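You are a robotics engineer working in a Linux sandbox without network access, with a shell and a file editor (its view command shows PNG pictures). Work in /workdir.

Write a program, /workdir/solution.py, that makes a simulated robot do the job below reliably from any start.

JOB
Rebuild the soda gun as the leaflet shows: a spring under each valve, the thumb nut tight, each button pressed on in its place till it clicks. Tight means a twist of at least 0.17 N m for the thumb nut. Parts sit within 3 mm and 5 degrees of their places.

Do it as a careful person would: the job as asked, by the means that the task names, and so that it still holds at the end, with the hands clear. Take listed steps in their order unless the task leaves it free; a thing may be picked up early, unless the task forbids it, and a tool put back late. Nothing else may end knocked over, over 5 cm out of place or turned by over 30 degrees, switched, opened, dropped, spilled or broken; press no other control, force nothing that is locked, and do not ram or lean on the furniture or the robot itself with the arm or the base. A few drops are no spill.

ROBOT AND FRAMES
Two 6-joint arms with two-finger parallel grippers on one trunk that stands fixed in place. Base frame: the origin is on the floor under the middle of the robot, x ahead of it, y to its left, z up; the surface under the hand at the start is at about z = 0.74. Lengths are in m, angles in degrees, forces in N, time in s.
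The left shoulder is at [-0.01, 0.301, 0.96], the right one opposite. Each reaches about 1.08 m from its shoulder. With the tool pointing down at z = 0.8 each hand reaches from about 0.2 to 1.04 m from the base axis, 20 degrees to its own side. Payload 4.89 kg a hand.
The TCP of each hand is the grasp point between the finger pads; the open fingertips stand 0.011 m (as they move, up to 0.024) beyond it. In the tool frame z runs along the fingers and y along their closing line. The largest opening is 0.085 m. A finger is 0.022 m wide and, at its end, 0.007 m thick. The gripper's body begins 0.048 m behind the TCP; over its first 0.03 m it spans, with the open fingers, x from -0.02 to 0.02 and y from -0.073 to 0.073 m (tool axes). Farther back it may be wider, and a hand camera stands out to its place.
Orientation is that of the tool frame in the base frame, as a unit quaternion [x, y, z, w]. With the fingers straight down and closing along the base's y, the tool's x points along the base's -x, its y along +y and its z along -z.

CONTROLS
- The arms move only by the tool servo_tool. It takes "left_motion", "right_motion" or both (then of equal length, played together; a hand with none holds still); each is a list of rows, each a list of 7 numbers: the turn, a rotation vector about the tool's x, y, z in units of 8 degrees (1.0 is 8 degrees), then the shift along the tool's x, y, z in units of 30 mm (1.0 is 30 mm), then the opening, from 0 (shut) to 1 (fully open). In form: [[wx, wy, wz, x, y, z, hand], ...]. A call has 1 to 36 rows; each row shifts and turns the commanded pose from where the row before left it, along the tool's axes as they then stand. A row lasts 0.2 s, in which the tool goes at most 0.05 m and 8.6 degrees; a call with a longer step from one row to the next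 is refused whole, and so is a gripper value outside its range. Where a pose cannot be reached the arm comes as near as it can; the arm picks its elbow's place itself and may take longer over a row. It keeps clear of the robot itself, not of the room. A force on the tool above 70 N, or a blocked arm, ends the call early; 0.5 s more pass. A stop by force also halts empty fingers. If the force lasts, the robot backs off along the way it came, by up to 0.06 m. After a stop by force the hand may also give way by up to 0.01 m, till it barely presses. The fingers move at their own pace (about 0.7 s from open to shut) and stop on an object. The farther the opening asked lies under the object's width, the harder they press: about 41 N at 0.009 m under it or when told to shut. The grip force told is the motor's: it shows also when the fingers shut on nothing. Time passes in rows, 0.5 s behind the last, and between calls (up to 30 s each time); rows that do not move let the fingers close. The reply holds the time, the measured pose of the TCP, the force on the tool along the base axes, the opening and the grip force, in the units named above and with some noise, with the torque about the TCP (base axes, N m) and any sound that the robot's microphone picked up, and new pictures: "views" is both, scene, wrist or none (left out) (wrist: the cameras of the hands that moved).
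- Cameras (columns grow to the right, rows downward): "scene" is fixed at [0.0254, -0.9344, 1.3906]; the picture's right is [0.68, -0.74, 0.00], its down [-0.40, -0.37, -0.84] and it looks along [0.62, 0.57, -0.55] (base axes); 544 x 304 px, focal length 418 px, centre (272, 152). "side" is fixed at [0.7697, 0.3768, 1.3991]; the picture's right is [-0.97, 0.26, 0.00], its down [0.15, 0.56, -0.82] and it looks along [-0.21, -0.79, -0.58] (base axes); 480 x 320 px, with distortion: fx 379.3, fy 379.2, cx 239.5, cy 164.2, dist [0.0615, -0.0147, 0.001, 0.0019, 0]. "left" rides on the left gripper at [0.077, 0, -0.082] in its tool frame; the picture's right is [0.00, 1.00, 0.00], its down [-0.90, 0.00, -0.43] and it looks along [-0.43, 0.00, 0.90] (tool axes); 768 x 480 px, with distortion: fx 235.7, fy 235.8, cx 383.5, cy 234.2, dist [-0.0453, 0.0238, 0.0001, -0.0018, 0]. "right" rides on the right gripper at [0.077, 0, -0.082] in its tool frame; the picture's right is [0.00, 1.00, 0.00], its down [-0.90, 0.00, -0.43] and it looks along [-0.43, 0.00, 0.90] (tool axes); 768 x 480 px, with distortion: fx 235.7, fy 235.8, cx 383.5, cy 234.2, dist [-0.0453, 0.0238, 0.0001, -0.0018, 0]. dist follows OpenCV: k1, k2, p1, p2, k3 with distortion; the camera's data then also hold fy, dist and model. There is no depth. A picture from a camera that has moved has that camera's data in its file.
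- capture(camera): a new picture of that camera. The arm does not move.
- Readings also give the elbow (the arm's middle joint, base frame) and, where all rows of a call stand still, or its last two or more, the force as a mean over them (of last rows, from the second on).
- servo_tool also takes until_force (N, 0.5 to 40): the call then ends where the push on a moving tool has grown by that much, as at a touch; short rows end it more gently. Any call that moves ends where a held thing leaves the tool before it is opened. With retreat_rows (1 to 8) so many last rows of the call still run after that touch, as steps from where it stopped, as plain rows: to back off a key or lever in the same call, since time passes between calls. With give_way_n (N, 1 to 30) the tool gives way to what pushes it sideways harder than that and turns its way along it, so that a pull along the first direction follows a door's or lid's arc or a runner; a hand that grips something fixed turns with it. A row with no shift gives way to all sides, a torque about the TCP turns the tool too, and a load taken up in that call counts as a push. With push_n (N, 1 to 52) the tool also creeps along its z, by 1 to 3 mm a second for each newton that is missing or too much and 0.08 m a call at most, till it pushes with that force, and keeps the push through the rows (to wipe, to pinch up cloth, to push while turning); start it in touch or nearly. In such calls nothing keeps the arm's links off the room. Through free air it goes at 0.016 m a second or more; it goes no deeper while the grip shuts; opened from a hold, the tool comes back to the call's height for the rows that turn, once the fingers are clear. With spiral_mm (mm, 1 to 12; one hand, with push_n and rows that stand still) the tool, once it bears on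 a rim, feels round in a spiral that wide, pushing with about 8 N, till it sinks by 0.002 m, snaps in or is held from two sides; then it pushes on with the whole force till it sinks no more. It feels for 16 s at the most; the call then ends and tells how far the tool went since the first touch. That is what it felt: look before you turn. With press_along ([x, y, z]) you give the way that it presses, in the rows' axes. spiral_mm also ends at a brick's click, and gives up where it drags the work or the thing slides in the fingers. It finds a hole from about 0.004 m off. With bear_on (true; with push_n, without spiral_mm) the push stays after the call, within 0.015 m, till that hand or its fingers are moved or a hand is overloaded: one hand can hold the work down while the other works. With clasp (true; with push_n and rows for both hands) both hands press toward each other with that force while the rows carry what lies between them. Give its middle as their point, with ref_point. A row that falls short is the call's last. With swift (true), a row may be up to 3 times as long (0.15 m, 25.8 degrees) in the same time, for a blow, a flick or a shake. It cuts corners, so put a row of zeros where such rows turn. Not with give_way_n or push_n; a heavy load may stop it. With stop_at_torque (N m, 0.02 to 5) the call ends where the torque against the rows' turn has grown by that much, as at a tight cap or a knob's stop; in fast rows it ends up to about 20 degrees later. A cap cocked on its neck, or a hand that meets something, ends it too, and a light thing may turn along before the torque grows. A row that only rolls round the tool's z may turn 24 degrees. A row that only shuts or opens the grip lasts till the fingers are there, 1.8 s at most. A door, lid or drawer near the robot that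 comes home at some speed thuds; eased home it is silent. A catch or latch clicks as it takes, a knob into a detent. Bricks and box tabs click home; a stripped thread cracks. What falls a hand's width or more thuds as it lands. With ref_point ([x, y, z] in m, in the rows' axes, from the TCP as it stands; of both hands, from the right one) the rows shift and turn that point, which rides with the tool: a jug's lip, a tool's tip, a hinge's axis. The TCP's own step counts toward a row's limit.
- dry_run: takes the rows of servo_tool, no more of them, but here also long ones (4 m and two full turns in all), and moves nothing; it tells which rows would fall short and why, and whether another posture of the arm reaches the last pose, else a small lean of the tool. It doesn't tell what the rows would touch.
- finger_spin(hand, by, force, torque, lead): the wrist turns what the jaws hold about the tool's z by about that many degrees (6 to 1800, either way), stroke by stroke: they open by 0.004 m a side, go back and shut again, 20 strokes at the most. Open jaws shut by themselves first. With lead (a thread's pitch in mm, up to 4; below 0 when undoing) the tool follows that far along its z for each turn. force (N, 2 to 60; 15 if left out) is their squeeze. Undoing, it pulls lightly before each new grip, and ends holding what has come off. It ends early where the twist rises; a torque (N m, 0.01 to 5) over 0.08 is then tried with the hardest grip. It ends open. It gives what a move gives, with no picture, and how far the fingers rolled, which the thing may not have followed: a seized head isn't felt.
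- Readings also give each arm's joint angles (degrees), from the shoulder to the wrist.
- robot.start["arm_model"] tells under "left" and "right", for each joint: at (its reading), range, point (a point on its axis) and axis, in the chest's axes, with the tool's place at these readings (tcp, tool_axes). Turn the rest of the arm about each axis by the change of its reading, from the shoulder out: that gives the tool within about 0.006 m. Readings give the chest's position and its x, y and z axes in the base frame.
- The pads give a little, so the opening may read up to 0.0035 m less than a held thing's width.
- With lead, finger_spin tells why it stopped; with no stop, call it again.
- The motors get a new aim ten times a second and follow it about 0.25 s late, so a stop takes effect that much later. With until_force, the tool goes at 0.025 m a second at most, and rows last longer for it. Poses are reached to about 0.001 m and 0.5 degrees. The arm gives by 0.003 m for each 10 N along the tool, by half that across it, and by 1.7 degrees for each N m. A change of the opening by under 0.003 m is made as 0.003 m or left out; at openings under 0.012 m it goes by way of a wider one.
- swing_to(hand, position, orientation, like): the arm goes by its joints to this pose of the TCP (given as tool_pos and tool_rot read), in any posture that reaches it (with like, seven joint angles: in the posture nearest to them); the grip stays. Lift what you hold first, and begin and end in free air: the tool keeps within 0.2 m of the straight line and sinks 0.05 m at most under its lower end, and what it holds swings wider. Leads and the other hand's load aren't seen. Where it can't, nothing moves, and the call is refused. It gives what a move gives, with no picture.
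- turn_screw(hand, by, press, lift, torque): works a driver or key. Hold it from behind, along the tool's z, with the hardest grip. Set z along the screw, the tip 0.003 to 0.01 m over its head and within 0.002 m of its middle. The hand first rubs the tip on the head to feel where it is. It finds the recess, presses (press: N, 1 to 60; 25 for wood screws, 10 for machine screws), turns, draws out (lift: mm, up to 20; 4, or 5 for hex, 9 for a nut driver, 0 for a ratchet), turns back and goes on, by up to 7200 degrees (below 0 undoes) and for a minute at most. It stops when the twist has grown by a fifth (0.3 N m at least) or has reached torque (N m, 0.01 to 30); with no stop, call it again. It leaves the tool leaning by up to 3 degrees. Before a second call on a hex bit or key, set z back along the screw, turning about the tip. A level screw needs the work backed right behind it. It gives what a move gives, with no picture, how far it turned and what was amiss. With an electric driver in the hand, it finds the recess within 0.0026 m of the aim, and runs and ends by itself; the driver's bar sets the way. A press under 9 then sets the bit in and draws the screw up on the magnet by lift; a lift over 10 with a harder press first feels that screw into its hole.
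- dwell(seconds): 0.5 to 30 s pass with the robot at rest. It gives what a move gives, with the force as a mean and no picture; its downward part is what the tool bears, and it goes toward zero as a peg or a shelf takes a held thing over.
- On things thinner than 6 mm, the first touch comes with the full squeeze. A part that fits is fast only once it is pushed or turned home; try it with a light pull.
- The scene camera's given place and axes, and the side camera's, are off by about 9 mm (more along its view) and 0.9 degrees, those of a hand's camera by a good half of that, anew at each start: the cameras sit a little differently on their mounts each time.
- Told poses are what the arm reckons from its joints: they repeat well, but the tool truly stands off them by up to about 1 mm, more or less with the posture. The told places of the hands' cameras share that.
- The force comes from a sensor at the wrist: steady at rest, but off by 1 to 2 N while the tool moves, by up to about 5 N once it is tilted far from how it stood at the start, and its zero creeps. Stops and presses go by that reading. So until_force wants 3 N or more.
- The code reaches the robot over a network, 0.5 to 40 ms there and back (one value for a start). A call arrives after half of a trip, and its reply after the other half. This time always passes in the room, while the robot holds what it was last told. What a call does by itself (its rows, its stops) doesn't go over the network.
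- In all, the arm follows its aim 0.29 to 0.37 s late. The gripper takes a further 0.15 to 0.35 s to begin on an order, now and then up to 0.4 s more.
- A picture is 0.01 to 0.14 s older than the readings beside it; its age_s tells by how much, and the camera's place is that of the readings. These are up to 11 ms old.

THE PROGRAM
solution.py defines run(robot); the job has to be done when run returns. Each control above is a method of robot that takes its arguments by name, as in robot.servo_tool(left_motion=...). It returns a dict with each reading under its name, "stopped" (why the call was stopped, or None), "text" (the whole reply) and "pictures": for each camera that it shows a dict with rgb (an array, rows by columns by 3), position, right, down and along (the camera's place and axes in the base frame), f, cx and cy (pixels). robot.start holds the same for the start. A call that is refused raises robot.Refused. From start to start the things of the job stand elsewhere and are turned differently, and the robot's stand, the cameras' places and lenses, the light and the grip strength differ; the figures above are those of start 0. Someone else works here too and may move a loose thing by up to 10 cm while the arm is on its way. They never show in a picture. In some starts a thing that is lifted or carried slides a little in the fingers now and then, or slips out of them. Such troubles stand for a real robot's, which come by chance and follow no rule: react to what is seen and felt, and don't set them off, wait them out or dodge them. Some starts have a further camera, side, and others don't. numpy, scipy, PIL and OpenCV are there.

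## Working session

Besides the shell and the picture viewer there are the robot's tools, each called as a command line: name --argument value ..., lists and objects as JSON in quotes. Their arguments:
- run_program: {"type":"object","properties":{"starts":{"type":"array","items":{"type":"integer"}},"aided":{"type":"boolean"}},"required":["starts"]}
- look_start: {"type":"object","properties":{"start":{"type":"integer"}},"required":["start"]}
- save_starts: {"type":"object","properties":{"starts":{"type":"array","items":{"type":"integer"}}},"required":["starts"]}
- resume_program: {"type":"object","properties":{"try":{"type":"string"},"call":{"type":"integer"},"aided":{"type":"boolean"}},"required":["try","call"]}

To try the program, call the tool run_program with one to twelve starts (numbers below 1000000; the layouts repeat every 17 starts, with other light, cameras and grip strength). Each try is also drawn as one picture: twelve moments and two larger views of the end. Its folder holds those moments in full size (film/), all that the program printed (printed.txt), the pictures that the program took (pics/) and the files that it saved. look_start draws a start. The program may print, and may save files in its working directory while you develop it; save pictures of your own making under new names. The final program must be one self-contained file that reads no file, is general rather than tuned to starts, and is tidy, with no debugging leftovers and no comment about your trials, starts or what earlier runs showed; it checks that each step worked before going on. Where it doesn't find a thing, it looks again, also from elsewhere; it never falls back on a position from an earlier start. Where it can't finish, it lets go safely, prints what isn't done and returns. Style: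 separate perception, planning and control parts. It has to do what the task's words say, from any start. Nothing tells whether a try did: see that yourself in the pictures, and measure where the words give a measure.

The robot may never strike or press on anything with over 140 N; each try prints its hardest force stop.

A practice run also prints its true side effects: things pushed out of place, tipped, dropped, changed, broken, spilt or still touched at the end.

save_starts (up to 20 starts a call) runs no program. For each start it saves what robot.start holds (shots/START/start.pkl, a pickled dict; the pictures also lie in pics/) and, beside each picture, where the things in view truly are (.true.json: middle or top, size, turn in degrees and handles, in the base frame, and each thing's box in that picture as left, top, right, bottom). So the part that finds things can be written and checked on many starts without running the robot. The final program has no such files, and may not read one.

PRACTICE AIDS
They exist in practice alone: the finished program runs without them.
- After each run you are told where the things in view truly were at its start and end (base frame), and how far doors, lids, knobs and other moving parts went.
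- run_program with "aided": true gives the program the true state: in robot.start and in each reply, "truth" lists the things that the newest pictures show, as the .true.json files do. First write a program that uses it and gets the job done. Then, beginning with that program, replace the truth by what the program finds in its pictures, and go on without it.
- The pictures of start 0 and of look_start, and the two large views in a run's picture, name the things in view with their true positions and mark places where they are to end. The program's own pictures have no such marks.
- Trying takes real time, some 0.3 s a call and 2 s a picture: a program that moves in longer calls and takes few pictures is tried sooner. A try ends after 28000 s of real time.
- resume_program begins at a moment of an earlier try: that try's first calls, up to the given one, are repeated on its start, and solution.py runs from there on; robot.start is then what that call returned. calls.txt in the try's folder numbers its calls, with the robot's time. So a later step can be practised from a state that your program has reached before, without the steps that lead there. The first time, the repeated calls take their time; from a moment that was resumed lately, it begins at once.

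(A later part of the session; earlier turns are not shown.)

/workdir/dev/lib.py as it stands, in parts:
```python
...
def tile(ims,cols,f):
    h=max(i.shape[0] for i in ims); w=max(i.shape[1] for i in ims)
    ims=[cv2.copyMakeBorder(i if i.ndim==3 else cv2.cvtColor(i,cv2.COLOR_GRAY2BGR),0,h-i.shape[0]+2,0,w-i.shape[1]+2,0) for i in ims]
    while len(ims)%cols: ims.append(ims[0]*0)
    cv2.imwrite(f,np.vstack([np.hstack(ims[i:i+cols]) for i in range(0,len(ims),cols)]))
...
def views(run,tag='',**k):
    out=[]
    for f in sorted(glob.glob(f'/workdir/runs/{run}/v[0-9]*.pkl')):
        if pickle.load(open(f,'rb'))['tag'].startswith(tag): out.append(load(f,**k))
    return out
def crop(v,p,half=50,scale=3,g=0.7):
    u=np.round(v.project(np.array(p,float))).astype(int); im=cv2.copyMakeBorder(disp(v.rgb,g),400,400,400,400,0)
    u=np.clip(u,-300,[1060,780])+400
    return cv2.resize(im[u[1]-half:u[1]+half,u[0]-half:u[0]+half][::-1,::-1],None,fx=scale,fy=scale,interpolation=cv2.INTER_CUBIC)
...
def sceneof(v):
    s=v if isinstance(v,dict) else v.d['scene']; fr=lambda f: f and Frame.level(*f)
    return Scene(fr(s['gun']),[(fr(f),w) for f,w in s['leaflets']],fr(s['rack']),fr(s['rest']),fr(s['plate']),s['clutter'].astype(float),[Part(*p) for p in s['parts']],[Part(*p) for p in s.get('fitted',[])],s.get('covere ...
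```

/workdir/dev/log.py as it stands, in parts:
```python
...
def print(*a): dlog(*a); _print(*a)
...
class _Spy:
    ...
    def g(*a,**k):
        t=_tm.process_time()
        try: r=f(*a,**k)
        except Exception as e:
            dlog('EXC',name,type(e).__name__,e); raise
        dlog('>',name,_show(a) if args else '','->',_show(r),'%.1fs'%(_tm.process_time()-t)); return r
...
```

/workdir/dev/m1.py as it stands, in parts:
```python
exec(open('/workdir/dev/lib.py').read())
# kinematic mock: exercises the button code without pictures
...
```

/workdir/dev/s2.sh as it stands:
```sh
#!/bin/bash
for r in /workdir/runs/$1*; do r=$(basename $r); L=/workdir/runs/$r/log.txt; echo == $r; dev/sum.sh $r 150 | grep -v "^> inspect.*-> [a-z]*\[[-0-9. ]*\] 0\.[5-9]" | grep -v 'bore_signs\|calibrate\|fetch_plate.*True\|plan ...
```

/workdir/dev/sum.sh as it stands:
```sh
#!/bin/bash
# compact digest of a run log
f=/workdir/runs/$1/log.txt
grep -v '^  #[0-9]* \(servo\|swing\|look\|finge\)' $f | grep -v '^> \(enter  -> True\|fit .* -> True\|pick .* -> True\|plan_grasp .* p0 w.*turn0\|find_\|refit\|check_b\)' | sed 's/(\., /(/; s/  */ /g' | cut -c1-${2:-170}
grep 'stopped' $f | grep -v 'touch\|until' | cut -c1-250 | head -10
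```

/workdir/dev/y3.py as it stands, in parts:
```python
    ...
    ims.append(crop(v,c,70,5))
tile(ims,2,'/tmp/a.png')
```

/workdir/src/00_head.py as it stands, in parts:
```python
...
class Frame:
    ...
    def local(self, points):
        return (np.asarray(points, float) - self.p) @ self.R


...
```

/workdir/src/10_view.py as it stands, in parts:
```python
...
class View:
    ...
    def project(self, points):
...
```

run_program --starts '[5102,5100,5104,5106,5107,5109,5110,5111,5112,5114,5115,5116]'

```text
start 5102: the program ran to its end; ended at 961 s after 440 calls; force stops 0; side effects: none; picture: runs/031_start5102/film.png
truly, at the start (base frame, m): valve spring middle [0.86, -0.068, 0.748], turned 126.0 degrees; valve spool middle [0.604, 0.0, 0.754], turned -68.0 degrees; valve spring middle [0.454, -0.175, 0.748], turned -74.0 degrees; valve spring middle [0.656, -0.181, 0.748], turned -153.0 degrees; valve spool middle [0.645, -0.454, 0.754], turned -165.0 degrees; valve spring middle [0.932, -0.071, 0.748], turned -63.0 degrees; valve spool middle [0.68, -0.237, 0.754], turned 129.0 degrees; valve spring middle [0.684, -0.615, 0.748], turned 81.0 degrees; valve spool middle [0.402, -0.105, 0.754], turned -165.0 degrees; valve spring middle [0.713, -0.484, 0.748], turned 32.0 degrees; valve spool middle [0.65, -0.515, 0.754], turned 15.0 degrees; button plate middle [0.729, -0.057, 0.756], turned 4.0 degrees; thumb nut middle [0.513, -0.248, 0.748], turned -5.0 degrees; white push button middle [0.568, -0.419, 0.747], turned 127.0 degrees; yellow push button middle [0.585, -0.501, 0.747], turned -91.0 degrees; red push button middle [0.402, -0.337, 0.747], turned -25.0 degrees
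truly, at the end (base frame, m): valve spring middle [0.727, -0.169, 0.805], turned 137.0 degrees; valve spool middle [0.604, 0.0, 0.754], turned -68.0 degrees; valve spring middle [0.754, -0.194, 0.805], turned -80.0 degrees; valve spring middle [0.753, -0.142, 0.805], turned 134.0 degrees; valve spool middle [0.645, -0.454, 0.754], turned -165.0 degrees; valve spring middle [0.754, -0.168, 0.805], turned -72.0 degrees; valve spool middle [0.68, -0.237, 0.754], turned 129.0 degrees; valve spring middle [0.726, -0.194, 0.805], turned 67.0 degrees; valve spool middle [0.402, -0.105, 0.754], turned -165.0 degrees; valve spring middle [0.719, -0.376, 0.754], turned 44.0 degrees; valve spool middle [0.65, -0.515, 0.754], turned 15.0 degrees; button plate middle [0.729, -0.057, 0.756], turned 4.0 degrees; thumb nut middle [0.513, -0.248, 0.748], turned -5.0 degrees; white push button middle [0.568, -0.419, 0.747], turned 127.0 degrees; yellow push button middle [0.585, -0.501, 0.747], turned -91.0 degrees; red push button middle [0.402, -0.337, 0.747], turned -25.0 degrees
990, in g
    try: r=f(*a,**k)
           ~^^^^^^^^
  File "solution.py", line 1509, in survey
    self.arm.follow([within_reach(Pose([*self.arm.pose.p[:2], TABLE_Z + 0.175], self.arm.pose.spin))])
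    ~~~~~~~~~~~~~~~^^^^^^^^^^^^^^^^^^^^^^^^^^^^^^^^^^^^^^^^^^^^^^^^^^^^^^^^^^^^^^^^^^^^^^^^^^^^^^^^^^^
  File "solution.py", line 1367, in follow
    if not self.play(poses + [goal]):
           ~~~~~~~~~^^^^^^^^^^^^^^^^
  File "solution.py", line 1347, in play
    self.reading = self.listen(self.robot.servo_tool(right_motion=rows, **options))
                               ~~~~~~~~~~~~~~~~~~~~~^^^^^^^^^^^^^^^^^^^^^^^^^^^^^^
  File "solution.py", line 1949, in call
    if s.last['clock']>LIMIT[0] or _A and _A[0].hands.surveys>LIMIT[1]: raise RuntimeError('dev limit')
                                                                        ^^^^^^^^^^^^^^^^^^^^^^^^^^^^^^^
RuntimeError: dev limit

start 5100: the program ran to its end; ended at 1215 s after 520 calls; force stops 0; side effects: none; picture: runs/031_start5100/film.png
truly, at the start (base frame, m): valve spring middle [0.536, -0.488, 0.748], turned -18.0 degrees; valve spool middle [0.441, -0.149, 0.754], turned -104.0 degrees; valve spring middle [0.614, -0.198, 0.748], turned -177.0 degrees; valve spool middle [0.63, -0.163, 0.754], turned 110.0 degrees; valve spring middle [0.561, -0.625, 0.748], turned 109.0 degrees; valve spool middle [0.582, -0.084, 0.754], turned -86.0 degrees; valve spring middle [0.717, -0.529, 0.748], turned -118.0 degrees; valve spool middle [0.739, -0.175, 0.754], turned -38.0 degrees; valve spring middle [0.484, -0.487, 0.748], turned -38.0 degrees; valve spool middle [0.704, -0.178, 0.746], turned 179.0 degrees; valve spring middle [0.756, -0.53, 0.748], turned 31.0 degrees; valve spool middle [0.615, -0.126, 0.754], turned 86.0 degrees; button plate middle [0.719, -0.11, 0.756], turned 5.0 degrees; thumb nut middle [0.765, -0.657, 0.748], turned 96.0 degrees; white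 push button middle [0.399, -0.498, 0.747], turned -150.0 degrees; yellow push button middle [0.57, -0.451, 0.747], turned 4.0 degrees
truly, at the end (base frame, m): valve spring middle [0.704, -0.268, 0.805], turned -11.0 degrees; valve spool middle [0.704, -0.295, 0.827], turned -105.0 degrees; valve spring middle [0.676, -0.295, 0.805], turned -99.0 degrees; valve spool middle [0.676, -0.295, 0.827], turned 109.0 degrees; valve spring middle [0.704, -0.242, 0.805], turned 100.0 degrees; valve spool middle [0.704, -0.268, 0.827], turned -78.0 degrees; valve spring middle [0.676, -0.269, 0.805], turned -166.0 degrees; valve spool middle [0.677, -0.243, 0.827], turned -34.0 degrees; valve spring middle [0.704, -0.294, 0.805], turned -62.0 degrees; valve spool middle [0.676, -0.269, 0.827], turned -129.0 degrees; valve spring middle [0.676, -0.242, 0.805], turned 35.0 degrees; valve spool middle [0.705, -0.243, 0.827], turned 85.0 degrees; button plate middle [0.69, -0.284, 0.828], turned -90.0 degrees; thumb nut middle [0.69, -0.33, 0.839], turned 65.0 degrees; white push button middle [0.705, -0.243, 0.838], turned -146.0 degrees; yellow push button middle [0.704, -0.269, 0.838], turned 4.0 degrees

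start 5104: the program ran to its end; ended at 1262 s after 534 calls; force stops 0; side effects: none; picture: runs/031_start5104/film.png
truly, at the start (base frame, m): valve spring middle [0.687, -0.061, 0.748], turned 116.0 degrees; valve spool middle [0.532, -0.155, 0.754], turned 58.0 degrees; valve spring middle [0.842, -0.219, 0.748], turned -158.0 degrees; valve spool middle [0.797, -0.426, 0.754], turned -71.0 degrees; valve spring middle [0.666, 0.043, 0.748], turned -112.0 degrees; valve spool middle [0.444, -0.063, 0.754], turned 175.0 degrees; valve spring middle [0.803, -0.336, 0.748], turned 140.0 degrees; valve spool middle [0.585, -0.295, 0.762], turned 108.0 degrees; valve spring middle [0.505, -0.416, 0.748], turned 157.0 degrees; valve spool middle [0.846, -0.109, 0.754], turned 4.0 degrees; valve spring middle [0.539, 0.01, 0.748], turned 20.0 degrees; valve spool middle [0.842, -0.344, 0.754], turned 105.0 degrees; button plate middle [0.772, -0.009, 0.756], turned -4.0 degrees; thumb nut middle [0.575, -0.461, 0.748], turned 40.0 degrees; white push button middle [0.839, -0.296, 0.747], turned 20.0 degrees; yellow push button middle [0.429, -0.157, 0.747], turned 175.0 degrees
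truly, at the end (base frame, m): valve spring middle [0.725, -0.195, 0.805], turned 105.0 degrees; valve spool middle [0.754, -0.143, 0.827], turned 147.0 degrees; valve spring middle [0.726, -0.169, 0.805], turned 167.0 degrees; valve spool middle [0.726, -0.195, 0.827], turned -71.0 degrees; valve spring middle [0.754, -0.169, 0.805], turned -98.0 degrees; valve spool middle [0.754, -0.195, 0.827], turned 174.0 degrees; valve spring middle [0.753, -0.142, 0.805], turned -150.0 degrees; valve spool middle [0.754, -0.169, 0.827], turned 109.0 degrees; valve spring middle [0.726, -0.143, 0.805], turned 169.0 degrees; valve spool middle [0.726, -0.143, 0.827], turned 4.0 degrees; valve spring middle [0.753, -0.195, 0.805], turned 4.0 degrees; valve spool middle [0.726, -0.169, 0.827], turned 119.0 degrees; button plate middle [0.741, -0.184, 0.828], turned -90.0 degrees; thumb nut middle [0.74, -0.23, 0.839], turned 6.0 degrees; white push button middle [0.755, -0.143, 0.838], turned 20.0 degrees; yellow push button middle [0.755, -0.169, 0.838], turned 175.0 degrees

start 5106: the program ran to its end; ended at 1100 s after 461 calls; force stops 0; side effects: none; picture: runs/031_start5106/film.png
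truly, at the start (base frame, m): valve spring middle [0.626, -0.167, 0.748], turned 143.0 degrees; valve spool middle [0.967, -0.053, 0.754], turned 2.0 degrees; valve spring middle [0.903, -0.137, 0.748], turned 38.0 degrees; valve spool middle [1.038, -0.045, 0.754], turned -31.0 degrees; valve spring middle [0.735, -0.034, 0.748], turned 88.0 degrees; valve spool middle [0.932, -0.302, 0.754], turned 32.0 degrees; valve spring middle [0.922, -0.047, 0.748], turned -48.0 degrees; valve spool middle [0.769, -0.014, 0.754], turned 51.0 degrees; valve spring middle [0.738, -0.237, 0.756], turned -43.0 degrees; valve spool middle [0.644, -0.379, 0.754], turned 68.0 degrees; valve spring middle [0.673, -0.423, 0.748], turned 112.0 degrees; valve spool middle [0.846, -0.592, 0.754], turned -45.0 degrees; button plate middle [0.836, -0.079, 0.756], turned 5.0 degrees; thumb nut middle [0.578, -0.443, 0.748], turned -136.0 degrees; white push button middle [0.764, -0.372, 0.747], turned -22.0 degrees; yellow push button middle [0.786, -0.17, 0.747], turned -15.0 degrees
truly, at the end (base frame, m): valve spring middle [0.853, -0.192, 0.805], turned 135.0 degrees; valve spool middle [0.854, -0.245, 0.827], turned 2.0 degrees; valve spring middle [0.826, -0.193, 0.805], turned 43.0 degrees; valve spool middle [0.854, -0.218, 0.827], turned -32.0 degrees; valve spring middle [0.825, -0.218, 0.805], turned 101.0 degrees; valve spool middle [0.826, -0.193, 0.827], turned 2.0 degrees; valve spring middle [0.854, -0.244, 0.805], turned -45.0 degrees; valve spool middle [0.826, -0.219, 0.827], turned 53.0 degrees; valve spring middle [0.826, -0.244, 0.805], turned -52.0 degrees; valve spool middle [0.854, -0.193, 0.827], turned 70.0 degrees; valve spring middle [0.853, -0.218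, 0.805], turned 94.0 degrees; valve spool middle [0.825, -0.245, 0.827], turned -45.0 degrees; button plate middle [0.84, -0.234, 0.828], turned -90.0 degrees; thumb nut middle [0.84, -0.279, 0.839], turned -170.0 degrees; white push button middle [0.854, -0.193, 0.838], turned -81.0 degrees; yellow push button middle [0.854, -0.219, 0.838], turned -76.0 degrees

start 5107: the program ran to its end; ended at 858 s after 369 calls; force stops 0; side effects: none; picture: runs/031_start5107/film.png
truly, at the start (base frame, m): valve spring middle [0.766, -0.297, 0.748], turned 84.0 degrees; valve spool middle [0.761, -0.115, 0.754], turned -75.0 degrees; valve spool middle [0.623, -0.483, 0.754], turned 143.0 degrees; valve spring middle [0.593, -0.085, 0.748], turned 125.0 degrees; valve spool middle [0.73, -0.011, 0.754], turned 84.0 degrees; valve spool middle [0.801, -0.655, 0.754], turned -13.0 degrees; valve spring middle [0.694, -0.49, 0.748], turned 176.0 degrees; valve spool middle [0.646, -0.567, 0.754], turned 7.0 degrees; button plate middle [0.866, -0.052, 0.756], turned -24.0 degrees; thumb nut middle [0.82, -0.537, 0.748], turned 60.0 degrees; white push button middle [0.581, -0.12, 0.747], turned 40.0 degrees; yellow push button middle [0.925, -0.433, 0.747], turned -161.0 degrees; red push button middle [0.735, -0.452, 0.747], turned -111.0 degrees; blue push button middle [0.932, -0.563, 0.747], turned 177.0 degrees; green push button middle [0.86, -0.488, 0.747], turned -62.0 degrees; orange push button middle [0.605, -0.57, 0.747], turned -130.0 degrees
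truly, at the end (base frame, m): valve spring middle [0.827, -0.245, 0.805], turned 163.0 degrees; valve spool middle [0.854, -0.193, 0.827], turned -75.0 degrees; valve spool middle [0.855, -0.245, 0.827], turned 142.0 degrees; valve spring middle [0.826, -0.219, 0.805], turned 135.0 degrees; valve spool middle [0.827, -0.219, 0.827], turned 82.0 degrees; valve spool middle [0.827, -0.245, 0.827], turned -13.0 degrees; valve spring middle [0.855, -0.246, 0.805], turned 160.0 degrees; valve spool middle [0.854, -0.219, 0.827], turned 6.0 degrees; button plate middle [0.841, -0.234, 0.828], turned -90.0 degrees; thumb nut middle [0.84, -0.28, 0.839], turned 29.0 degrees; white push button middle [0.855, -0.193, 0.839], turned 39.0 degrees; yellow push button middle [0.855, -0.219, 0.839], turned 169.0 degrees; red push button middle [0.855, -0.245, 0.838], turned -113.0 degrees; blue push button middle [0.827, -0.193, 0.838], turned 176.0 degrees; green push button middle [0.827, -0.219, 0.838], turned -62.0 degrees; orange push button middle [0.827, -0.245, 0.838], turned -130.0 degrees

start 5109: the program ran to its end; ended at 866 s after 375 calls; force stops 0; side effects: none; picture: runs/031_start5109/film.png
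truly, at the start (base frame, m): valve spring middle [0.546, -0.11, 0.748], turned -144.0 degrees; valve spool middle [0.444, -0.315, 0.754], turned 63.0 degrees; valve spring middle [0.767, -0.221, 0.748], turned 124.0 degrees; valve spool middle [0.812, -0.259, 0.754], turned 51.0 degrees; valve spring middle [0.833, -0.546, 0.748], turned 74.0 degrees; valve spool middle [0.479, -0.304, 0.754], turned -27.0 degrees; valve spring middle [0.667, -0.39, 0.748], turned 108.0 degrees; valve spool middle [0.557, -0.158, 0.754], turned -69.0 degrees; valve spring middle [0.534, -0.552, 0.748], turned 168.0 degrees; valve spool middle [0.677, -0.231, 0.754], turned 167.0 degrees; valve spring middle [0.685, -0.553, 0.748], turned -32.0 degrees; valve spool middle [0.662, -0.346, 0.754], turned 57.0 degrees; button plate middle [0.722, -0.142, 0.756], turned 26.0 degrees; thumb nut middle [0.7, -0.651, 0.748], turned -72.0 degrees; white push button middle [0.833, -0.337, 0.747], turned 72.0 degrees; yellow push button middle [0.462, -0.363, 0.747], turned -46.0 degrees
truly, at the end (base frame, m): valve spring middle [0.754, -0.319, 0.805], turned -125.0 degrees; valve spool middle [0.754, -0.345, 0.827], turned 63.0 degrees; valve spring middle [0.726, -0.319, 0.805], turned 135.0 degrees; valve spool middle [0.726, -0.293, 0.827], turned 71.0 degrees; valve spring middle [0.726, -0.293, 0.805], turned 44.0 degrees; valve spool middle [0.754, -0.319, 0.827], turned -28.0 degrees; valve spring middle [0.726, -0.345, 0.805], turned 172.0 degrees; valve spool middle [0.754, -0.293, 0.827], turned -69.0 degrees; valve spring middle [0.754, -0.345, 0.805], turned 157.0 degrees; valve spool middle [0.726, -0.319, 0.827], turned 167.0 degrees; valve spring middle [0.754,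 -0.293, 0.805], turned -18.0 degrees; valve spool middle [0.726, -0.345, 0.827], turned 127.0 degrees; button plate middle [0.74, -0.334, 0.828], turned -90.0 degrees; thumb nut middle [0.74, -0.38, 0.839], turned -96.0 degrees; white push button middle [0.754, -0.293, 0.838], turned 132.0 degrees; yellow push button middle [0.754, -0.319, 0.838], turned -46.0 degrees

start 5110: the program ran to its end; ended at 1000 s after 425 calls; force stops 0; side effects: none; picture: runs/031_start5110/film.png
truly, at the start (base frame, m): valve spring middle [0.376, -0.291, 0.748], turned -30.0 degrees; valve spool middle [0.774, -0.222, 0.754], turned -87.0 degrees; valve spring middle [0.773, -0.092, 0.748], turned 101.0 degrees; valve spool middle [0.624, -0.381, 0.754], turned 60.0 degrees; valve spring middle [0.511, -0.496, 0.748], turned 113.0 degrees; valve spool middle [0.536, -0.447, 0.754], turned -156.0 degrees; valve spring middle [0.533, -0.054, 0.748], turned -95.0 degrees; valve spool middle [0.781, -0.054, 0.754], turned 52.0 degrees; valve spring middle [0.412, -0.228, 0.748], turned 112.0 degrees; valve spool middle [0.748, -0.252, 0.754], turned 58.0 degrees; valve spring middle [0.456, -0.368, 0.748], turned 31.0 degrees; valve spool middle [0.543, -0.573, 0.754], turned -27.0 degrees; button plate middle [0.683, -0.125, 0.756], turned 29.0 degrees; thumb nut middle [0.78, -0.516, 0.748], turned -31.0 degrees; white push button middle [0.61, -0.637, 0.747], turned 6.0 degrees; yellow push button middle [0.609, -0.271, 0.747], turned 69.0 degrees
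truly, at the end (base frame, m): valve spring middle [0.705, -0.295, 0.805], turned -25.0 degrees; valve spool middle [0.677, -0.243, 0.827], turned -46.0 degrees; valve spring middle [0.676, -0.242, 0.805], turned 105.0 degrees; valve spool middle [0.705, -0.243, 0.827], turned 139.0 degrees; valve spring middle [0.704, -0.269, 0.805], turned 90.0 degrees; valve spool middle [0.704, -0.295, 0.827], turned -157.0 degrees; valve spring middle [0.704, -0.244, 0.805], turned -97.0 degrees; valve spool middle [0.677, -0.269, 0.827], turned 51.0 degrees; valve spring middle [0.676, -0.269, 0.805], turned 95.0 degrees; valve spool middle [0.676, -0.295, 0.827], turned 138.0 degrees; valve spring middle [0.676, -0.295, 0.805], turned 46.0 degrees; valve spool middle [0.705, -0.269, 0.827], turned -27.0 degrees; button plate middle [0.69, -0.284, 0.828], turned -90.0 degrees; thumb nut middle [0.69, -0.33, 0.839], turned -66.0 degrees; white push button middle [0.704, -0.243, 0.838], turned 6.0 degrees; yellow push button middle [0.704, -0.269, 0.838], turned -12.0 degrees

start 5111: the program ran to its end; ended at 814 s after 339 calls; force stops 0; side effects: none; picture: runs/031_start5111/film.png
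truly, at the start (base frame, m): valve spring middle [0.623, 0.039, 0.748], turned 117.0 degrees; valve spool middle [0.514, -0.369, 0.754], turned -29.0 degrees; valve spring middle [0.429, -0.249, 0.748], turned 159.0 degrees; valve spool middle [0.503, -0.14, 0.754], turned -111.0 degrees; valve spring middle [0.48, -0.029, 0.748], turned 64.0 degrees; valve spool middle [0.663, -0.285, 0.754], turned 163.0 degrees; valve spring middle [0.667, 0.001, 0.748], turned -9.0 degrees; valve spool middle [0.561, 0.012, 0.754], turned 62.0 degrees; valve spring middle [0.511, -0.336, 0.748], turned -118.0 degrees; valve spool middle [0.655, -0.323, 0.754], turned 4.0 degrees; valve spring middle [0.662, -0.175, 0.748], turned 119.0 degrees; valve spool middle [0.644, -0.51, 0.754], turned -8.0 degrees; button plate middle [0.766, 0.008, 0.756], turned -21.0 degrees; thumb nut middle [0.621, -0.434, 0.748], turned -6.0 degrees; white push button middle [0.833, -0.257, 0.747], turned 173.0 degrees; yellow push button middle [0.597, -0.348, 0.747], turned -57.0 degrees
truly, at the end (base frame, m): valve spring middle [0.726, -0.169, 0.805], turned 110.0 degrees; valve spool middle [0.754, -0.195, 0.827], turned -29.0 degrees; valve spring middle [0.754, -0.195, 0.805], turned -175.0 degrees; valve spool middle [0.754, -0.169, 0.827], turned -111.0 degrees; valve spring middle [0.753, -0.143, 0.805], turned 75.0 degrees; valve spool middle [0.726, -0.169, 0.827], turned -127.0 degrees; valve spring middle [0.725, -0.142, 0.805], turned 38.0 degrees; valve spool middle [0.726, -0.143, 0.827], turned 61.0 degrees; valve spring middle [0.754, -0.169, 0.805], turned -111.0 degrees; valve spool middle [0.726, -0.195, 0.827], turned 54.0 degrees; valve spring middle [0.726, -0.194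, 0.805], turned 38.0 degrees; valve spool middle [0.754, -0.143, 0.827], turned -10.0 degrees; button plate middle [0.74, -0.184, 0.828], turned -90.0 degrees; thumb nut middle [0.74, -0.23, 0.839], turned -77.0 degrees; white push button middle [0.754, -0.143, 0.838], turned 132.0 degrees; yellow push button middle [0.754, -0.169, 0.838], turned -57.0 degrees

start 5112: the program ran to its end; ended at 810 s after 337 calls; force stops 0; side effects: none; picture: runs/031_start5112/film.png
truly, at the start (base frame, m): valve spring middle [0.513, -0.081, 0.748], turned -96.0 degrees; valve spool middle [0.864, -0.11, 0.754], turned 68.0 degrees; valve spring middle [0.554, -0.088, 0.748], turned -109.0 degrees; valve spool middle [0.804, -0.067, 0.754], turned 73.0 degrees; valve spring middle [0.512, -0.395, 0.748], turned 44.0 degrees; valve spool middle [0.711, -0.311, 0.754], turned 40.0 degrees; valve spring middle [0.507, -0.33, 0.748], turned 116.0 degrees; valve spool middle [0.851, -0.247, 0.754], turned 13.0 degrees; valve spring middle [0.67, -0.36, 0.748], turned -102.0 degrees; valve spool middle [0.858, -0.212, 0.754], turned 157.0 degrees; valve spring middle [0.786, -0.417, 0.748], turned -81.0 degrees; valve spool middle [0.737, -0.071, 0.754], turned 38.0 degrees; button plate middle [0.767, -0.009, 0.756], turned 7.0 degrees; thumb nut middle [0.718, -0.429, 0.748], turned 59.0 degrees; white push button middle [0.614, -0.517, 0.747], turned -138.0 degrees; yellow push button middle [0.715, -0.229, 0.747], turned -133.0 degrees
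truly, at the end (base frame, m): valve spring middle [0.777, -0.194, 0.805], turned -118.0 degrees; valve spool middle [0.776, -0.143, 0.827], turned 88.0 degrees; valve spring middle [0.804, -0.143, 0.805], turned -118.0 degrees; valve spool middle [0.776, -0.195, 0.827], turned 73.0 degrees; valve spring middle [0.804, -0.196, 0.805], turned 45.0 degrees; valve spool middle [0.804, -0.195, 0.827], turned -19.0 degrees; valve spring middle [0.804, -0.169, 0.805], turned 102.0 degrees; valve spring middle [0.776, -0.169, 0.805], turned -99.0 degrees; valve spring middle [0.776, -0.143, 0.805], turned -62.0 degrees; valve spool middle [0.804, -0.169, 0.827], turned 38.0 degrees; button plate middle [0.79, -0.184, 0.828], turned -90.0 degrees; thumb nut middle [0.79, -0.23, 0.839], turned 26.0 degrees; white push button middle [0.804, -0.142, 0.838], turned -138.0 degrees; yellow push button middle [0.804, -0.168, 0.838], turned -43.0 degrees; red push button middle [0.804, -0.194, 0.838], turned 64.0 degrees; blue push button middle [0.776, -0.142, 0.838], turned -85.0 degrees

start 5114: the program ran to its end; ended at 786 s after 327 calls; force stops 0; side effects: none; picture: runs/031_start5114/film.png
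truly, at the start (base frame, m): valve spring middle [0.434, -0.373, 0.748], turned 29.0 degrees; valve spool middle [0.611, -0.473, 0.754], turned -35.0 degrees; valve spring middle [0.571, -0.501, 0.748], turned -130.0 degrees; valve spool middle [0.861, -0.154, 0.754], turned -71.0 degrees; valve spring middle [0.578, -0.637, 0.748], turned 124.0 degrees; valve spool middle [0.885, -0.19, 0.754], turned -72.0 degrees; valve spring middle [0.466, -0.438, 0.748], turned 156.0 degrees; valve spool middle [0.467, -0.208, 0.754], turned 53.0 degrees; valve spring middle [0.834, -0.314, 0.748], turned -131.0 degrees; valve spool middle [0.661, -0.494, 0.754], turned 54.0 degrees; valve spring middle [0.526, -0.272, 0.748], turned 77.0 degrees; valve spool middle [0.615, -0.145, 0.754], turned 121.0 degrees; button plate middle [0.73, -0.172, 0.756], turned -20.0 degrees; thumb nut middle [0.571, -0.546, 0.748], turned 14.0 degrees; white push button middle [0.667, -0.277, 0.747], turned -103.0 degrees; yellow push button middle [0.484, -0.245, 0.747], turned -45.0 degrees
truly, at the end (base frame, m): valve spring middle [0.755, -0.344, 0.805], turned 28.0 degrees; valve spool middle [0.754, -0.319, 0.827], turned -35.0 degrees; valve spring middle [0.726, -0.344, 0.805], turned -133.0 degrees; valve spool middle [0.726, -0.318, 0.827], turned -71.0 degrees; valve spring middle [0.726, -0.319, 0.805], turned 132.0 degrees; valve spool middle [0.726, -0.292, 0.827], turned -73.0 degrees; valve spring middle [0.755, -0.319, 0.805], turned 165.0 degrees; valve spool middle [0.754, -0.344, 0.827], turned 53.0 degrees; valve spring middle [0.726, -0.292, 0.805], turned -64.0 degrees; valve spool middle [0.754, -0.292, 0.827], turned 114.0 degrees; valve spring middle [0.754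, -0.292, 0.805], turned 162.0 degrees; valve spool middle [0.726, -0.344, 0.827], turned 122.0 degrees; button plate middle [0.74, -0.334, 0.828], turned -90.0 degrees; thumb nut middle [0.74, -0.379, 0.839], turned -19.0 degrees; white push button middle [0.754, -0.292, 0.838], turned -163.0 degrees; yellow push button middle [0.754, -0.318, 0.838], turned -45.0 degrees

start 5115: the program ran to its end; ended at 929 s after 382 calls; force stops 0; side effects: none; picture: runs/031_start5115/film.png
truly, at the start (base frame, m): valve spring middle [0.472, -0.157, 0.748], turned -68.0 degrees; valve spool middle [0.663, -0.173, 0.754], turned -8.0 degrees; valve spring middle [0.836, -0.009, 0.748], turned 127.0 degrees; valve spool middle [0.609, -0.405, 0.754], turned -160.0 degrees; valve spool middle [0.546, 0.022, 0.754], turned 44.0 degrees; valve spring middle [0.507, 0.013, 0.748], turned 53.0 degrees; valve spool middle [0.668, -0.353, 0.754], turned -38.0 degrees; valve spring middle [0.819, -0.192, 0.748], turned -96.0 degrees; valve spool middle [0.469, -0.106, 0.754], turned 123.0 degrees; valve spring middle [0.609, 0.003, 0.748], turned -31.0 degrees; valve spool middle [0.49, -0.314, 0.754], turned -83.0 degrees; button plate middle [0.713, -0.024, 0.756], turned -7.0 degrees; thumb nut middle [0.547, -0.381, 0.748], turned -96.0 degrees; white push button middle [0.559, -0.328, 0.747], turned -128.0 degrees; yellow push button middle [0.543, -0.495, 0.747], turned 154.0 degrees; red push button middle [0.83, -0.46, 0.747], turned 152.0 degrees
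truly, at the end (base frame, m): valve spring middle [0.754, -0.195, 0.805], turned -82.0 degrees; valve spool middle [0.726, -0.169, 0.827], turned -78.0 degrees; valve spring middle [0.725, -0.143, 0.805], turned 159.0 degrees; valve spool middle [0.754, -0.143, 0.827], turned -164.0 degrees; valve spool middle [0.726, -0.143, 0.827], turned 43.0 degrees; valve spring middle [0.754, -0.169, 0.805], turned 46.0 degrees; valve spool middle [0.726, -0.195, 0.827], turned 32.0 degrees; valve spring middle [0.727, -0.169, 0.805], turned -17.0 degrees; valve spool middle [0.754, -0.169, 0.827], turned 122.0 degrees; valve spring middle [0.754, -0.143, 0.805], turned -37.0 degrees; valve spool middle [0.754, -0.195, 0.827], turned -83.0 degrees; button plate middle [0.74, -0.184, 0.828], turned -90.0 degrees; thumb nut middle [0.74, -0.23, 0.839], turned -128.0 degrees; white push button middle [0.754, -0.143, 0.838], turned -127.0 degrees; yellow push button middle [0.754, -0.169, 0.838], turned 154.0 degrees; red push button middle [0.754, -0.195, 0.838], turned -168.0 degrees

start 5116: the program ran to its end; ended at 890 s after 357 calls; force stops 0; side effects: none; picture: runs/031_start5116/film.png
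truly, at the start (base frame, m): valve spring middle [0.767, -0.114, 0.748], turned 86.0 degrees; valve spool middle [0.605, -0.146, 0.754], turned -93.0 degrees; valve spring middle [0.616, -0.001, 0.748], turned 16.0 degrees; valve spool middle [0.765, -0.154, 0.754], turned 18.0 degrees; valve spring middle [0.67, 0.012, 0.748], turned -129.0 degrees; valve spool middle [0.644, -0.369, 0.754], turned -62.0 degrees; valve spring middle [0.923, -0.206, 0.748], turned -101.0 degrees; valve spool middle [0.598, -0.265, 0.754], turned 171.0 degrees; valve spring middle [0.783, -0.27, 0.748], turned -139.0 degrees; valve spool middle [0.684, -0.316, 0.754], turned 176.0 degrees; valve spring middle [0.693, -0.441, 0.748], turned 43.0 degrees; valve spool middle [0.897, -0.081, 0.754], turned -85.0 degrees; button plate middle [0.818, -0.005, 0.756], turned 5.0 degrees; thumb nut middle [0.776, -0.441, 0.748], turned -143.0 degrees; white push button middle [0.915, -0.164, 0.747], turned -80.0 degrees; yellow push button middle [0.684, -0.384, 0.747], turned 32.0 degrees
truly, at the end (base frame, m): valve spring middle [0.826, -0.143, 0.805], turned 36.0 degrees; valve spool middle [0.854, -0.143, 0.827], turned -92.0 degrees; valve spring middle [0.854, -0.169, 0.805], turned 16.0 degrees; valve spool middle [0.826, -0.194, 0.827], turned -51.0 degrees; valve spring middle [0.826, -0.195, 0.805], turned -144.0 degrees; valve spool middle [0.854, -0.169, 0.827], turned -61.0 degrees; valve spool middle [0.854, -0.195, 0.827], turned 171.0 degrees; valve spring middle [0.854, -0.143, 0.805], turned -134.0 degrees; valve spool middle [0.826, -0.143, 0.827], turned 176.0 degrees; valve spring middle [0.854, -0.195, 0.805], turned 48.0 degrees; button plate middle [0.84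, -0.184, 0.828], turned -90.0 degrees; thumb nut middle [0.84, -0.23, 0.839], turned -173.0 degrees; white push button middle [0.854, -0.143, 0.838], turned -160.0 degrees; yellow push button middle [0.854, -0.169, 0.838], turned 31.0 degrees; red push button middle [0.854, -0.195, 0.838], turned -97.0 degrees; blue push button middle [0.826, -0.143, 0.838], turned 167.0 degrees
```

```bash
cd /workdir; dev/s2.sh 031 30 | cut -c1-250
```

```text
== 031_start5100
> survey (.) -> None 37.9s
> inspect (spool[ 0.7034 -0.1781 0.746 ] axis[0.02 1. 0. ] 0.74) -> spool[ 0.7035 -0.1774 0.746 ] axis[0.02 1. 0. ] 0.68 5.7s
> plan_grasp -> Grasp([ 0.7036 -0.1693 0.7654] s89 p50 w0.012 turn-90) 0.1s
> put_away (.) -> None 0.9s
> spot_on_gun -> None 8.9s
> search_gun (spool) -> None 9.6s
> survey (.) -> None 18.7s
> spot_on_gun -> None 15.8s
> press_button -> False 0.1s
> survey (.) -> None 11.2s
> inspect (green[ 0.6063 -0.5348 0.747 ] axis[-0. -0. -1.] 0.85) -> green[ 0.6059 -0.5344 0.747 ] axis[-0. -0. -1.] 0.79 2.8s
> plan_grasp -> Grasp([ 0.6022 -0.5241 0.768 ] s-70 p-40 w0.016 turn90) 0.1s
> put_away (.) -> None 0.2s
> inspect (green[ 0.5499 -0.4885 0.748 ] axis[-0.42 0.91 -0. ] 0.79) -> green[ 0.5509 -0.4922 0.748 ] axis[-0.41 0.91 0. ] 0.71 2.9s
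> plan_grasp -> Grasp([ 0.5444 -0.4777 0.767 ] s-66 p-40 w0.016 turn90) 0.0s
> put_away (.) -> None 0.2s
END calls 520 clock 1215 real 2884 cpu 166
  #206 servo8  t443.2 p[0.7001, -0.216, 0.8855] F[-0.6, -0.2, 0.2] w0.0000 f20 {'stopped': 'stopped in row 5 (right hand): the held thing left the tool; the commanded pose is now the measured one'}
  #386 servo16  t945.6 p[0.6367, -0.3907, 0.8949] F[0.0, -0.2, 0.0] w0.0000 f19 {'stopped': 'stopped in row 9 (right hand): the held thing left the tool; the commanded pose is now the measured one', 'heard': 'thud'}
0.74,0.35 0.85,0.34 0.79,0.17 1.58,0.23 0.30,0.24 0.57,0.15 0.96,2.90 0.82,2.32 0.95,1.69 0.77,2.43 0.71,1.94 0.52,0.13 0.87,2.95 0.84,2.28 0.96,1.66 0.83,2.36 0.77,1.90 0.81,1.53 
touch 0.0220 0.0215 0.0215 0.0215 0.0213 0.0165 0.0213 0.0214
323:snap 341:snap 359:snap 377:snap 386:thud 497:snap 515:snap nut EXC enter Setback the held thing has left the fingers EXC fit Setback the held thing has left the fingers 0.28'finger970 0.28'finger900 0.28'stoppe316 EXC enter Setback the held thing
== 031_start5102
> survey (.) -> None 34.4s
> plan_grasp -> Grasp([ 0.9292 -0.0653 0.7706] s-50 p-20 w0.012 turn0) 0.2s
> put_away (.) -> None 0.2s
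> spot_on_gun -> None 2.5s
> search_gun (spring) -> None 3.2s
> survey (.) -> None 18.8s
> inspect (spring[ 0.7632 -0.1088 0.751 ] axis[ 1. -0.05 0. ] 0.46) -> None 4.7s
> inspect (spring[ 0.7768 -0.3718 0.751 ] axis[1. 0. 0.] 0.52) -> spring[ 0.7811 -0.3654 0.751 ] axis[0.98 0.21 0. ] 0.44 6.4s
> plan_grasp -> Grasp([ 0.7912 -0.3654 0.7727] s0 p15 w0.015 turn0) 9.0s
> pick (spring[ 0.7811 -0.3654 0.751 ] axis[0.98 0.21 0. ] 0.44) -> False 9.4s
> survey (.) -> None 24.5s
> inspect (spring[ 0.7842 -0.241 0.753 ] 0.50) -> None 2.0s
> inspect (spring[ 0.7053 -0.1193 0.751 ] axis[0.17 0.98 0. ] 0.57) -> None 5.6s
> survey (.) -> None 18.6s
> inspect (spring[ 0.7758 -0.3743 0.751 ] axis[ 1. -0.05 0. ] 0.61) -> spring[ 0.7812 -0.3663 0.751 ] axis[0.97 0.24 0. ] 0.45 6.2s
> plan_grasp -> Grasp([ 0.7911 -0.3681 0.7727] s-10 p15 w0.017 turn0) 9.8s
> pick (spring[ 0.7812 -0.3663 0.751 ] axis[0.97 0.24 0. ] 0.45) -> False 10.2s
> survey (.) -> None 26.4s
> inspect (spring[0.5527 0.1618 0.748 ] 0.50) -> None 6.1s
> survey (.) -> None 21.0s
> inspect (spring[ 0.7848 -0.2501 0.748 ] 0.44) -> None 1.3s
> survey (.) -> None 16.6s
> inspect (spring[ 0.6996 -0.1118 0.751 ] axis[ 0.98 -0.21 0. ] 0.58) -> None 3.7s
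> inspect (spring[ 0.7758 -0.3743 0.751 ] axis[ 1. -0.05 0. ] 0.59) -> spring[ 0.781 -0.3655 0.751 ] axis[0.97 0.24 0. ] 0.46 7.2s
> plan_grasp -> Grasp([ 0.791 -0.3672 0.7727] s-10 p15 w0.017 turn0) 10.2s
> pick (spring[ 0.781 -0.3655 0.751 ] axis[0.97 0.24 0. ] 0.46) -> False 10.6s
> survey (.) -> None 31.6s
EXC survey RuntimeError dev limit
EXC fit RuntimeError dev limit
990, in g
1.24,0.44 0.52,0.36 0.88,0.19 0.05,0.05 0.03,0.03 0.03,0.02 
touch
111:thud nut EXC enter Setback the held thing has left the fingers EXC fit Setback the held thing has left the fingers
  File "solution.py", line 1949, in call
    if s.last['clock']>LIMIT[0] or _A and _A[0].hands.surveys>LIMIT[1]: raise RuntimeError('dev limit')
                                                                        ^^^^^^^^^^^^^^^^^^^^^^^^^^^^^^^
RuntimeError: dev limit

== 031_start5104
> survey (.) -> None 34.9s
> pick (spring[ 0.505 -0.4161 0.748 ] 0.72) -> False 0.1s
> inspect (spring[ 0.505 -0.4161 0.748 ] 0.72) -> None 1.9s
> inspect (spool[ 0.8417 -0.3436 0.754 ] 0.74) -> spool[ 0.8515 -0.3638 0.746 ] axis[ 0.45 -0.89 0. ] 0.72 5.6s
> plan_grasp -> Grasp([ 0.8469 -0.3546 0.7671] s-63 p-10 w0.012 turn0) 0.1s
> put_away (.) -> None 1.2s
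> inspect (spool[ 0.5798 -0.0091 0.746 ] axis[ 0.42 -0.91 0. ] 0.72) -> spool[ 0.5788 -0.0094 0.746 ] axis[ 0.41 -0.91 0. ] 0.70 5.2s
> plan_grasp -> Grasp([ 0.5821 -0.0169 0.7654] s-66 p50 w0.012 turn-90) 0.0s
> put_away (.) -> None 0.2s
> inspect (white[0.5489 0.0864 0.748 ] axis[ 0.02 -1. -0. ] 0.62) -> None 5.3s
> survey (.) -> None 18.5s
> spot_on_gun -> None 19.5s
> press_button -> False 0.1s
> survey (.) -> None 14.6s
> inspect (blue[ 0.5068 -0.2266 0.747 ] 0.82) -> blue[ 0.5071 -0.2255 0.748 ] axis[-0.98 -0.19 -0. ] 0.69 2.8s
> plan_grasp -> Grasp([ 0.4915 -0.2285 0.767 ] s11 p-40 w0.016 turn90) 0.0s
> put_away (.) -> None 0.2s
END calls 534 clock 1262 real 2886 cpu 166
  #183 servo4  t378.9 p[0.8414, -0.3437, 0.8216] F[0.9, 0.0, -0.8] w0.0000 f25 {'stopped': 'stopped in row 4 (right hand): the held thing left the tool; the commanded pose is now the measured one'}
  #437 servo12  t1058.6 p[0.5989, -0.1924, 0.8669] F[0.2, -1.3, -0.7] w0.0000 f24 {'stopped': 'stopped in row 7 (right hand): the held thing left the tool; the commanded pose is now the measured one'}
0.45,0.35 0.75,0.41 0.50,0.27 0.39,0.24 0.19,0.21 0.42,0.41 0.69,0.19 0.85,2.79 0.70,2.34 0.76,1.68 0.84,2.10 0.56,1.82 0.71,1.61 
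touch 0.0216 0.0209 0.0211 0.0208 0.0209 0.0209 0.0159 0.0209
306:snap 324:snap 384:snap 402:snap 428:snap 529:snap nut EXC pick Setback the held thing has left the fingers EXC fit Setback the held thing has left the fingers 0.28'finger960 0.28'finger900 0.28'stoppe315 EXC enter Setback the held thing has left 
== 031_start5106
> survey (.) -> None 33.9s
> plan_grasp -> Grasp([ 0.9199 -0.0469 0.771 ] s-140 p10 w0.012 turn0) 0.2s
> put_away (.) -> None 0.2s
> plan_grasp -> Grasp([ 0.9619 -0.0546 0.7806] s-140 p20 w0.006 turn0) 0.1s
> put_away (.) -> None 0.2s
> plan_grasp -> Grasp([ 1.0192 -0.0413 0.777 ] s-5 p-40 w0.006 turn0) 1.7s
> put_away (.) -> None 0.3s
> inspect (yellow[0.6392 0.1141 0.747 ] 0.72) -> None 7.7s
> survey (.) -> None 14.5s
> survey (.) -> None 17.3s
END calls 461 clock 1100 real 2670 cpu 131
2.22,0.29 1.17,0.29 0.62,0.24 0.88,0.19 0.83,0.16 0.56,0.13 0.84,2.65 0.66,2.50 0.93,1.69 0.96,2.05 0.83,1.84 0.93,1.69 
touch 0.0220 0.0212 0.0211 0.0211 0.0214 0.0213 0.0215
291:snap 384:snap 402:snap 420:snap 438:snap 450:snap nut 0.28'finger960 0.28'finger900 0.28'stoppe317
== 031_start5107
> survey (.) -> None 34.7s
> survey (.) -> None 19.1s
END calls 369 clock 858 real 2235 cpu 98
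0.63,0.31 0.37,0.20 0.51,0.16 0.52,0.19 0.11,0.13 0.42,0.30 0.60,0.11 0.78,2.82 0.53,2.41 0.80,1.59 0.70,2.22 0.61,1.88 0.78,1.42 
touch 0.0220 0.0217 0.0217 0.0216 0.0217 0.0218 0.0215
274:snap 286:snap 304:snap 328:snap 346:snap 364:snap nut 0.28'finger960 0.28'finger900 0.28'stoppe318
== 031_start5109
> survey (.) -> None 34.3s
> pick (red[ 0.6393 -0.5443 0.747 ] 0.81) -> False 0.1s
> inspect (red[ 0.6393 -0.5443 0.747 ] 0.81) -> None 0.8s
> survey (.) -> None 15.5s
END calls 375 clock 866 real 2136 cpu 96
0.66,0.34 0.56,0.39 0.36,0.32 0.66,0.22 0.22,0.21 0.27,0.12 0.76,2.65 0.65,2.43 0.63,1.78 0.77,2.13 0.62,1.86 0.69,1.70 
touch 0.0216 0.0212 0.0213 0.0212 0.0213 0.0212 0.0212
243:snap 267:snap 285:snap 303:snap 352:snap 370:snap nut 0.28'finger970 0.28'finger900 0.28'stoppe318
== 031_start5110
> survey (.) -> None 34.4s
> spot_on_gun -> None 5.3s
> search_gun (spool) -> None 5.9s
> inspect (spool[ 0.7742 -0.2218 0.754 ] 0.79) -> spool[ 0.7538 -0.2104 0.746 ] axis[-0.86 0.52 0. ] 0.64 4.8s
> plan_grasp -> Grasp([ 0.765 -0.2171 0.7679] s-31 p20 w0.012 turn0) 0.3s
> survey (.) -> None 18.2s
> inspect (spool[ 0.5182 -0.6025 0.746 ] axis[-0.97 -0.24 0. ] 0.71) -> spool[ 0.5175 -0.6028 0.746 ] axis[-0.97 -0.24 0. ] 0.64 5.6s
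> plan_grasp -> Grasp([ 0.4992 -0.6074 0.767 ] s14 p-40 w0.006 turn90) 0.0s
> put_away (.) -> None 0.2s
END calls 425 clock 1000 real 2433 cpu 121
  #164 servo4  t330.6 p[0.774, -0.222, 0.8211] F[-1.0, 0.6, -0.1] w0.0000 f28 {'stopped': 'stopped in row 4 (right hand): the held thing left the tool; the commanded pose is now the measured one'}
  #194 servo23  t397.2 p[0.5222, -0.5747, 0.847] F[-0.6, 1.6, -0.4] w0.0000 f29 {'stopped': 'stopped in row 20 (right hand): the held thing left the tool; the commanded pose is now the measured one', 'heard': 'thud'}
0.95,0.30 1.36,0.40 0.22,0.17 0.91,0.22 0.66,0.23 0.93,0.15 0.81,2.74 0.81,2.56 0.84,1.59 0.75,2.30 0.94,0.18 0.93,0.10 0.83,2.75 0.72,2.56 0.88,1.68 0.77,2.40 0.63,1.92 0.76,1.67 
touch 0.0222 0.0215 0.0216 0.0217 0.0215 0.0216 0.0215
194:thud 330:snap 348:snap 366:snap 384:snap 402:snap 414:snap nut EXC pick Setback the held thing has left the fingers EXC fit Setback the held thing has left the fingers EXC put_away Setback the held thing has left the fingers EXC fit Setback the h
== 031_start5111
> survey (.) -> None 36.9s
> inspect (green[ 0.493 -0.4638 0.747 ] 0.83) -> None 1.2s
END calls 339 clock 814 real 2130 cpu 83
1.59,0.33 0.55,0.35 0.81,0.21 0.73,0.13 0.90,0.15 0.48,0.11 1.12,2.58 0.74,2.37 0.86,1.67 0.88,2.08 0.80,1.83 0.92,1.61 
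touch 0.0221 0.0216 0.0217 0.0216 0.0218 0.0217 0.0216
234:snap 252:snap 270:snap 288:snap 316:snap 334:snap nut 0.28'finger960 0.28'finger900 0.28'stoppe319
== 031_start5112
> survey (.) -> None 36.5s
END calls 337 clock 810 real 2033 cpu 84
0.68,0.36 0.82,0.34 0.56,0.21 0.68,0.22 0.75,0.20 0.26,0.12 0.73,2.59 0.67,2.31 0.79,1.53 0.69,1.84 0.60,1.68 0.80,1.59 
touch 0.0220 0.0214 0.0215 0.0214 0.0213 0.0215 0.0214
242:snap 260:snap 278:snap 296:snap 314:snap 332:snap nut 0.28'finger960 0.28'finger900 0.28'stoppe319
== 031_start5114
> survey (.) -> None 36.0s
END calls 327 clock 786 real 1964 cpu 75
0.89,0.30 0.64,0.36 0.43,0.13 0.71,0.17 0.30,0.18 0.24,0.12 0.89,2.95 0.72,2.57 0.86,1.74 0.90,2.19 0.75,1.74 0.86,1.61 
touch 0.0217 0.0212 0.0212 0.0211 0.0211 0.0212 0.0212
232:snap 250:snap 268:snap 280:snap 304:snap 322:snap nut 0.28'finger970 0.28'finger900 0.28'stoppe316
== 031_start5115
> survey (.) -> None 36.3s
> inspect (spring[ 0.8015 -0.307 0.746 ] axis[ 0.99 -0.1 0. ] 0.69) -> spring[ 0.8031 -0.3074 0.746 ] axis[ 1. -0.05 0. ] 0.58 5.1s
> put_away (.) -> None 0.7s
> inspect (spring[ 0.4401 -0.2094 0.746 ] axis[ 1. -0.09 -0. ] 0.58) -> spring[ 0.441 -0.2098 0.746 ] axis[ 0.99 -0.1 0. ] 0.55 3.3s
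> plan_grasp -> Grasp([ 0.4261 -0.2082 0.767 ] s-6 p-40 w0.012 turn90) 0.0s
> put_away (.) -> None 0.2s
END calls 382 clock 929 real 2286 cpu 93
2.34,0.34 1.14,0.41 0.66,0.20 1.56,0.20 0.72,0.19 0.83,0.17 1.16,2.68 0.79,2.41 0.97,1.64 0.99,2.13 0.79,1.78 0.95,1.71 
touch 0.0221 0.0216 0.0217 0.0218 0.0217 0.0216 0.0216
279:snap 297:snap 315:snap 333:snap 351:snap 377:snap nut 0.28'finger960 0.28'finger900 0.28'stoppe314
== 031_start5116
> survey (.) -> None 33.8s
> plan_grasp -> Grasp([ 0.7743 -0.2692 0.7701] s0 p-30 w0.012 turn0) 5.7s
> put_away (.) -> None 0.2s
> inspect (blue[ 0.6761 -0.4991 0.747 ] 0.89) -> None 0.6s
END calls 357 clock 890 real 2148 cpu 91
0.91,0.29 0.86,0.38 0.25,0.23 0.64,0.22 0.84,0.18 0.43,0.21 0.85,2.25 0.76,2.27 0.75,1.76 0.82,1.79 0.68,1.70 0.77,1.60 
touch 0.0217 0.0212 0.0213 0.0211 0.0212 0.0210 0.0212
252:snap 270:snap 288:snap 306:snap 324:snap 352:snap nut 0.28'finger960 0.28'finger900 0.28'stoppe317
```

```bash
cd /workdir; cat > dev/y4.py <<'E'
exec(open('/workdir/dev/lib.py').read())
vs=views('031_start5102'); P=np.array([0.719,-0.375,0.754]); ims=[]
vs=[v for v in vs if int(v.name[-8:-4])>111]
c=[]
for v in vs:
    u=v.project(P); d=np.linalg.norm(v.camera.p-P)
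    if 20<u[0]<748 and 20<u[1]<460 and (P-v.camera.p)@v.camera.R[:,2]>0 and v.d['scene']: c.append((d,v))
c.sort(key=lambda e:e[0]); g=sceneof(vs[-1]).gun; print(g.local(P))
for d,v in c[:24]:
    im=crop(v,P,40,4); cv2.putText(im,v.name[-8:-4]+' %s'%(g.local(v.camera.p)*1000).round(),(2,14),0,0.5,(0,255,0)); ims.append(im)
tile(ims,6,'/tmp/a.png')
E
python3 dev/y4.py; grep -B3 -A3 '#111 ' runs/031_start5102/log.txt | cut -c1-200
```

```text
[ 0.2077 -0.022  -0.071 ]
  #109 servo1  t257.7 p[0.7129, -0.4821, 0.7713] F[0.6, -0.3, 0.5] w0.0121 f27 
  #110 servo4  t259.1 p[0.7131, -0.4825, 0.8108] F[0.2, -0.2, -0.4] w0.0121 f26 
> pick (., spring[ 0.7133 -0.4827  0.748 ] 0.69) -> True 0.1s
  #111 servo14  t261.6 p[0.7212, -0.3089, 0.8806] F[0.5, 0.4, -0.1] w0.0000 f22 {'stopped': 'stopped in row 9 (right hand): the held thing left the tool; the commanded pose is now the measured one', '
EXC enter Setback the held thing has left the fingers
EXC fit Setback the held thing has left the fingers
  #112 servo3  t262.8 p[0.7216, -0.309, 0.9004] F[0.5, 0.1, -0.1] w0.0000 f22 
```

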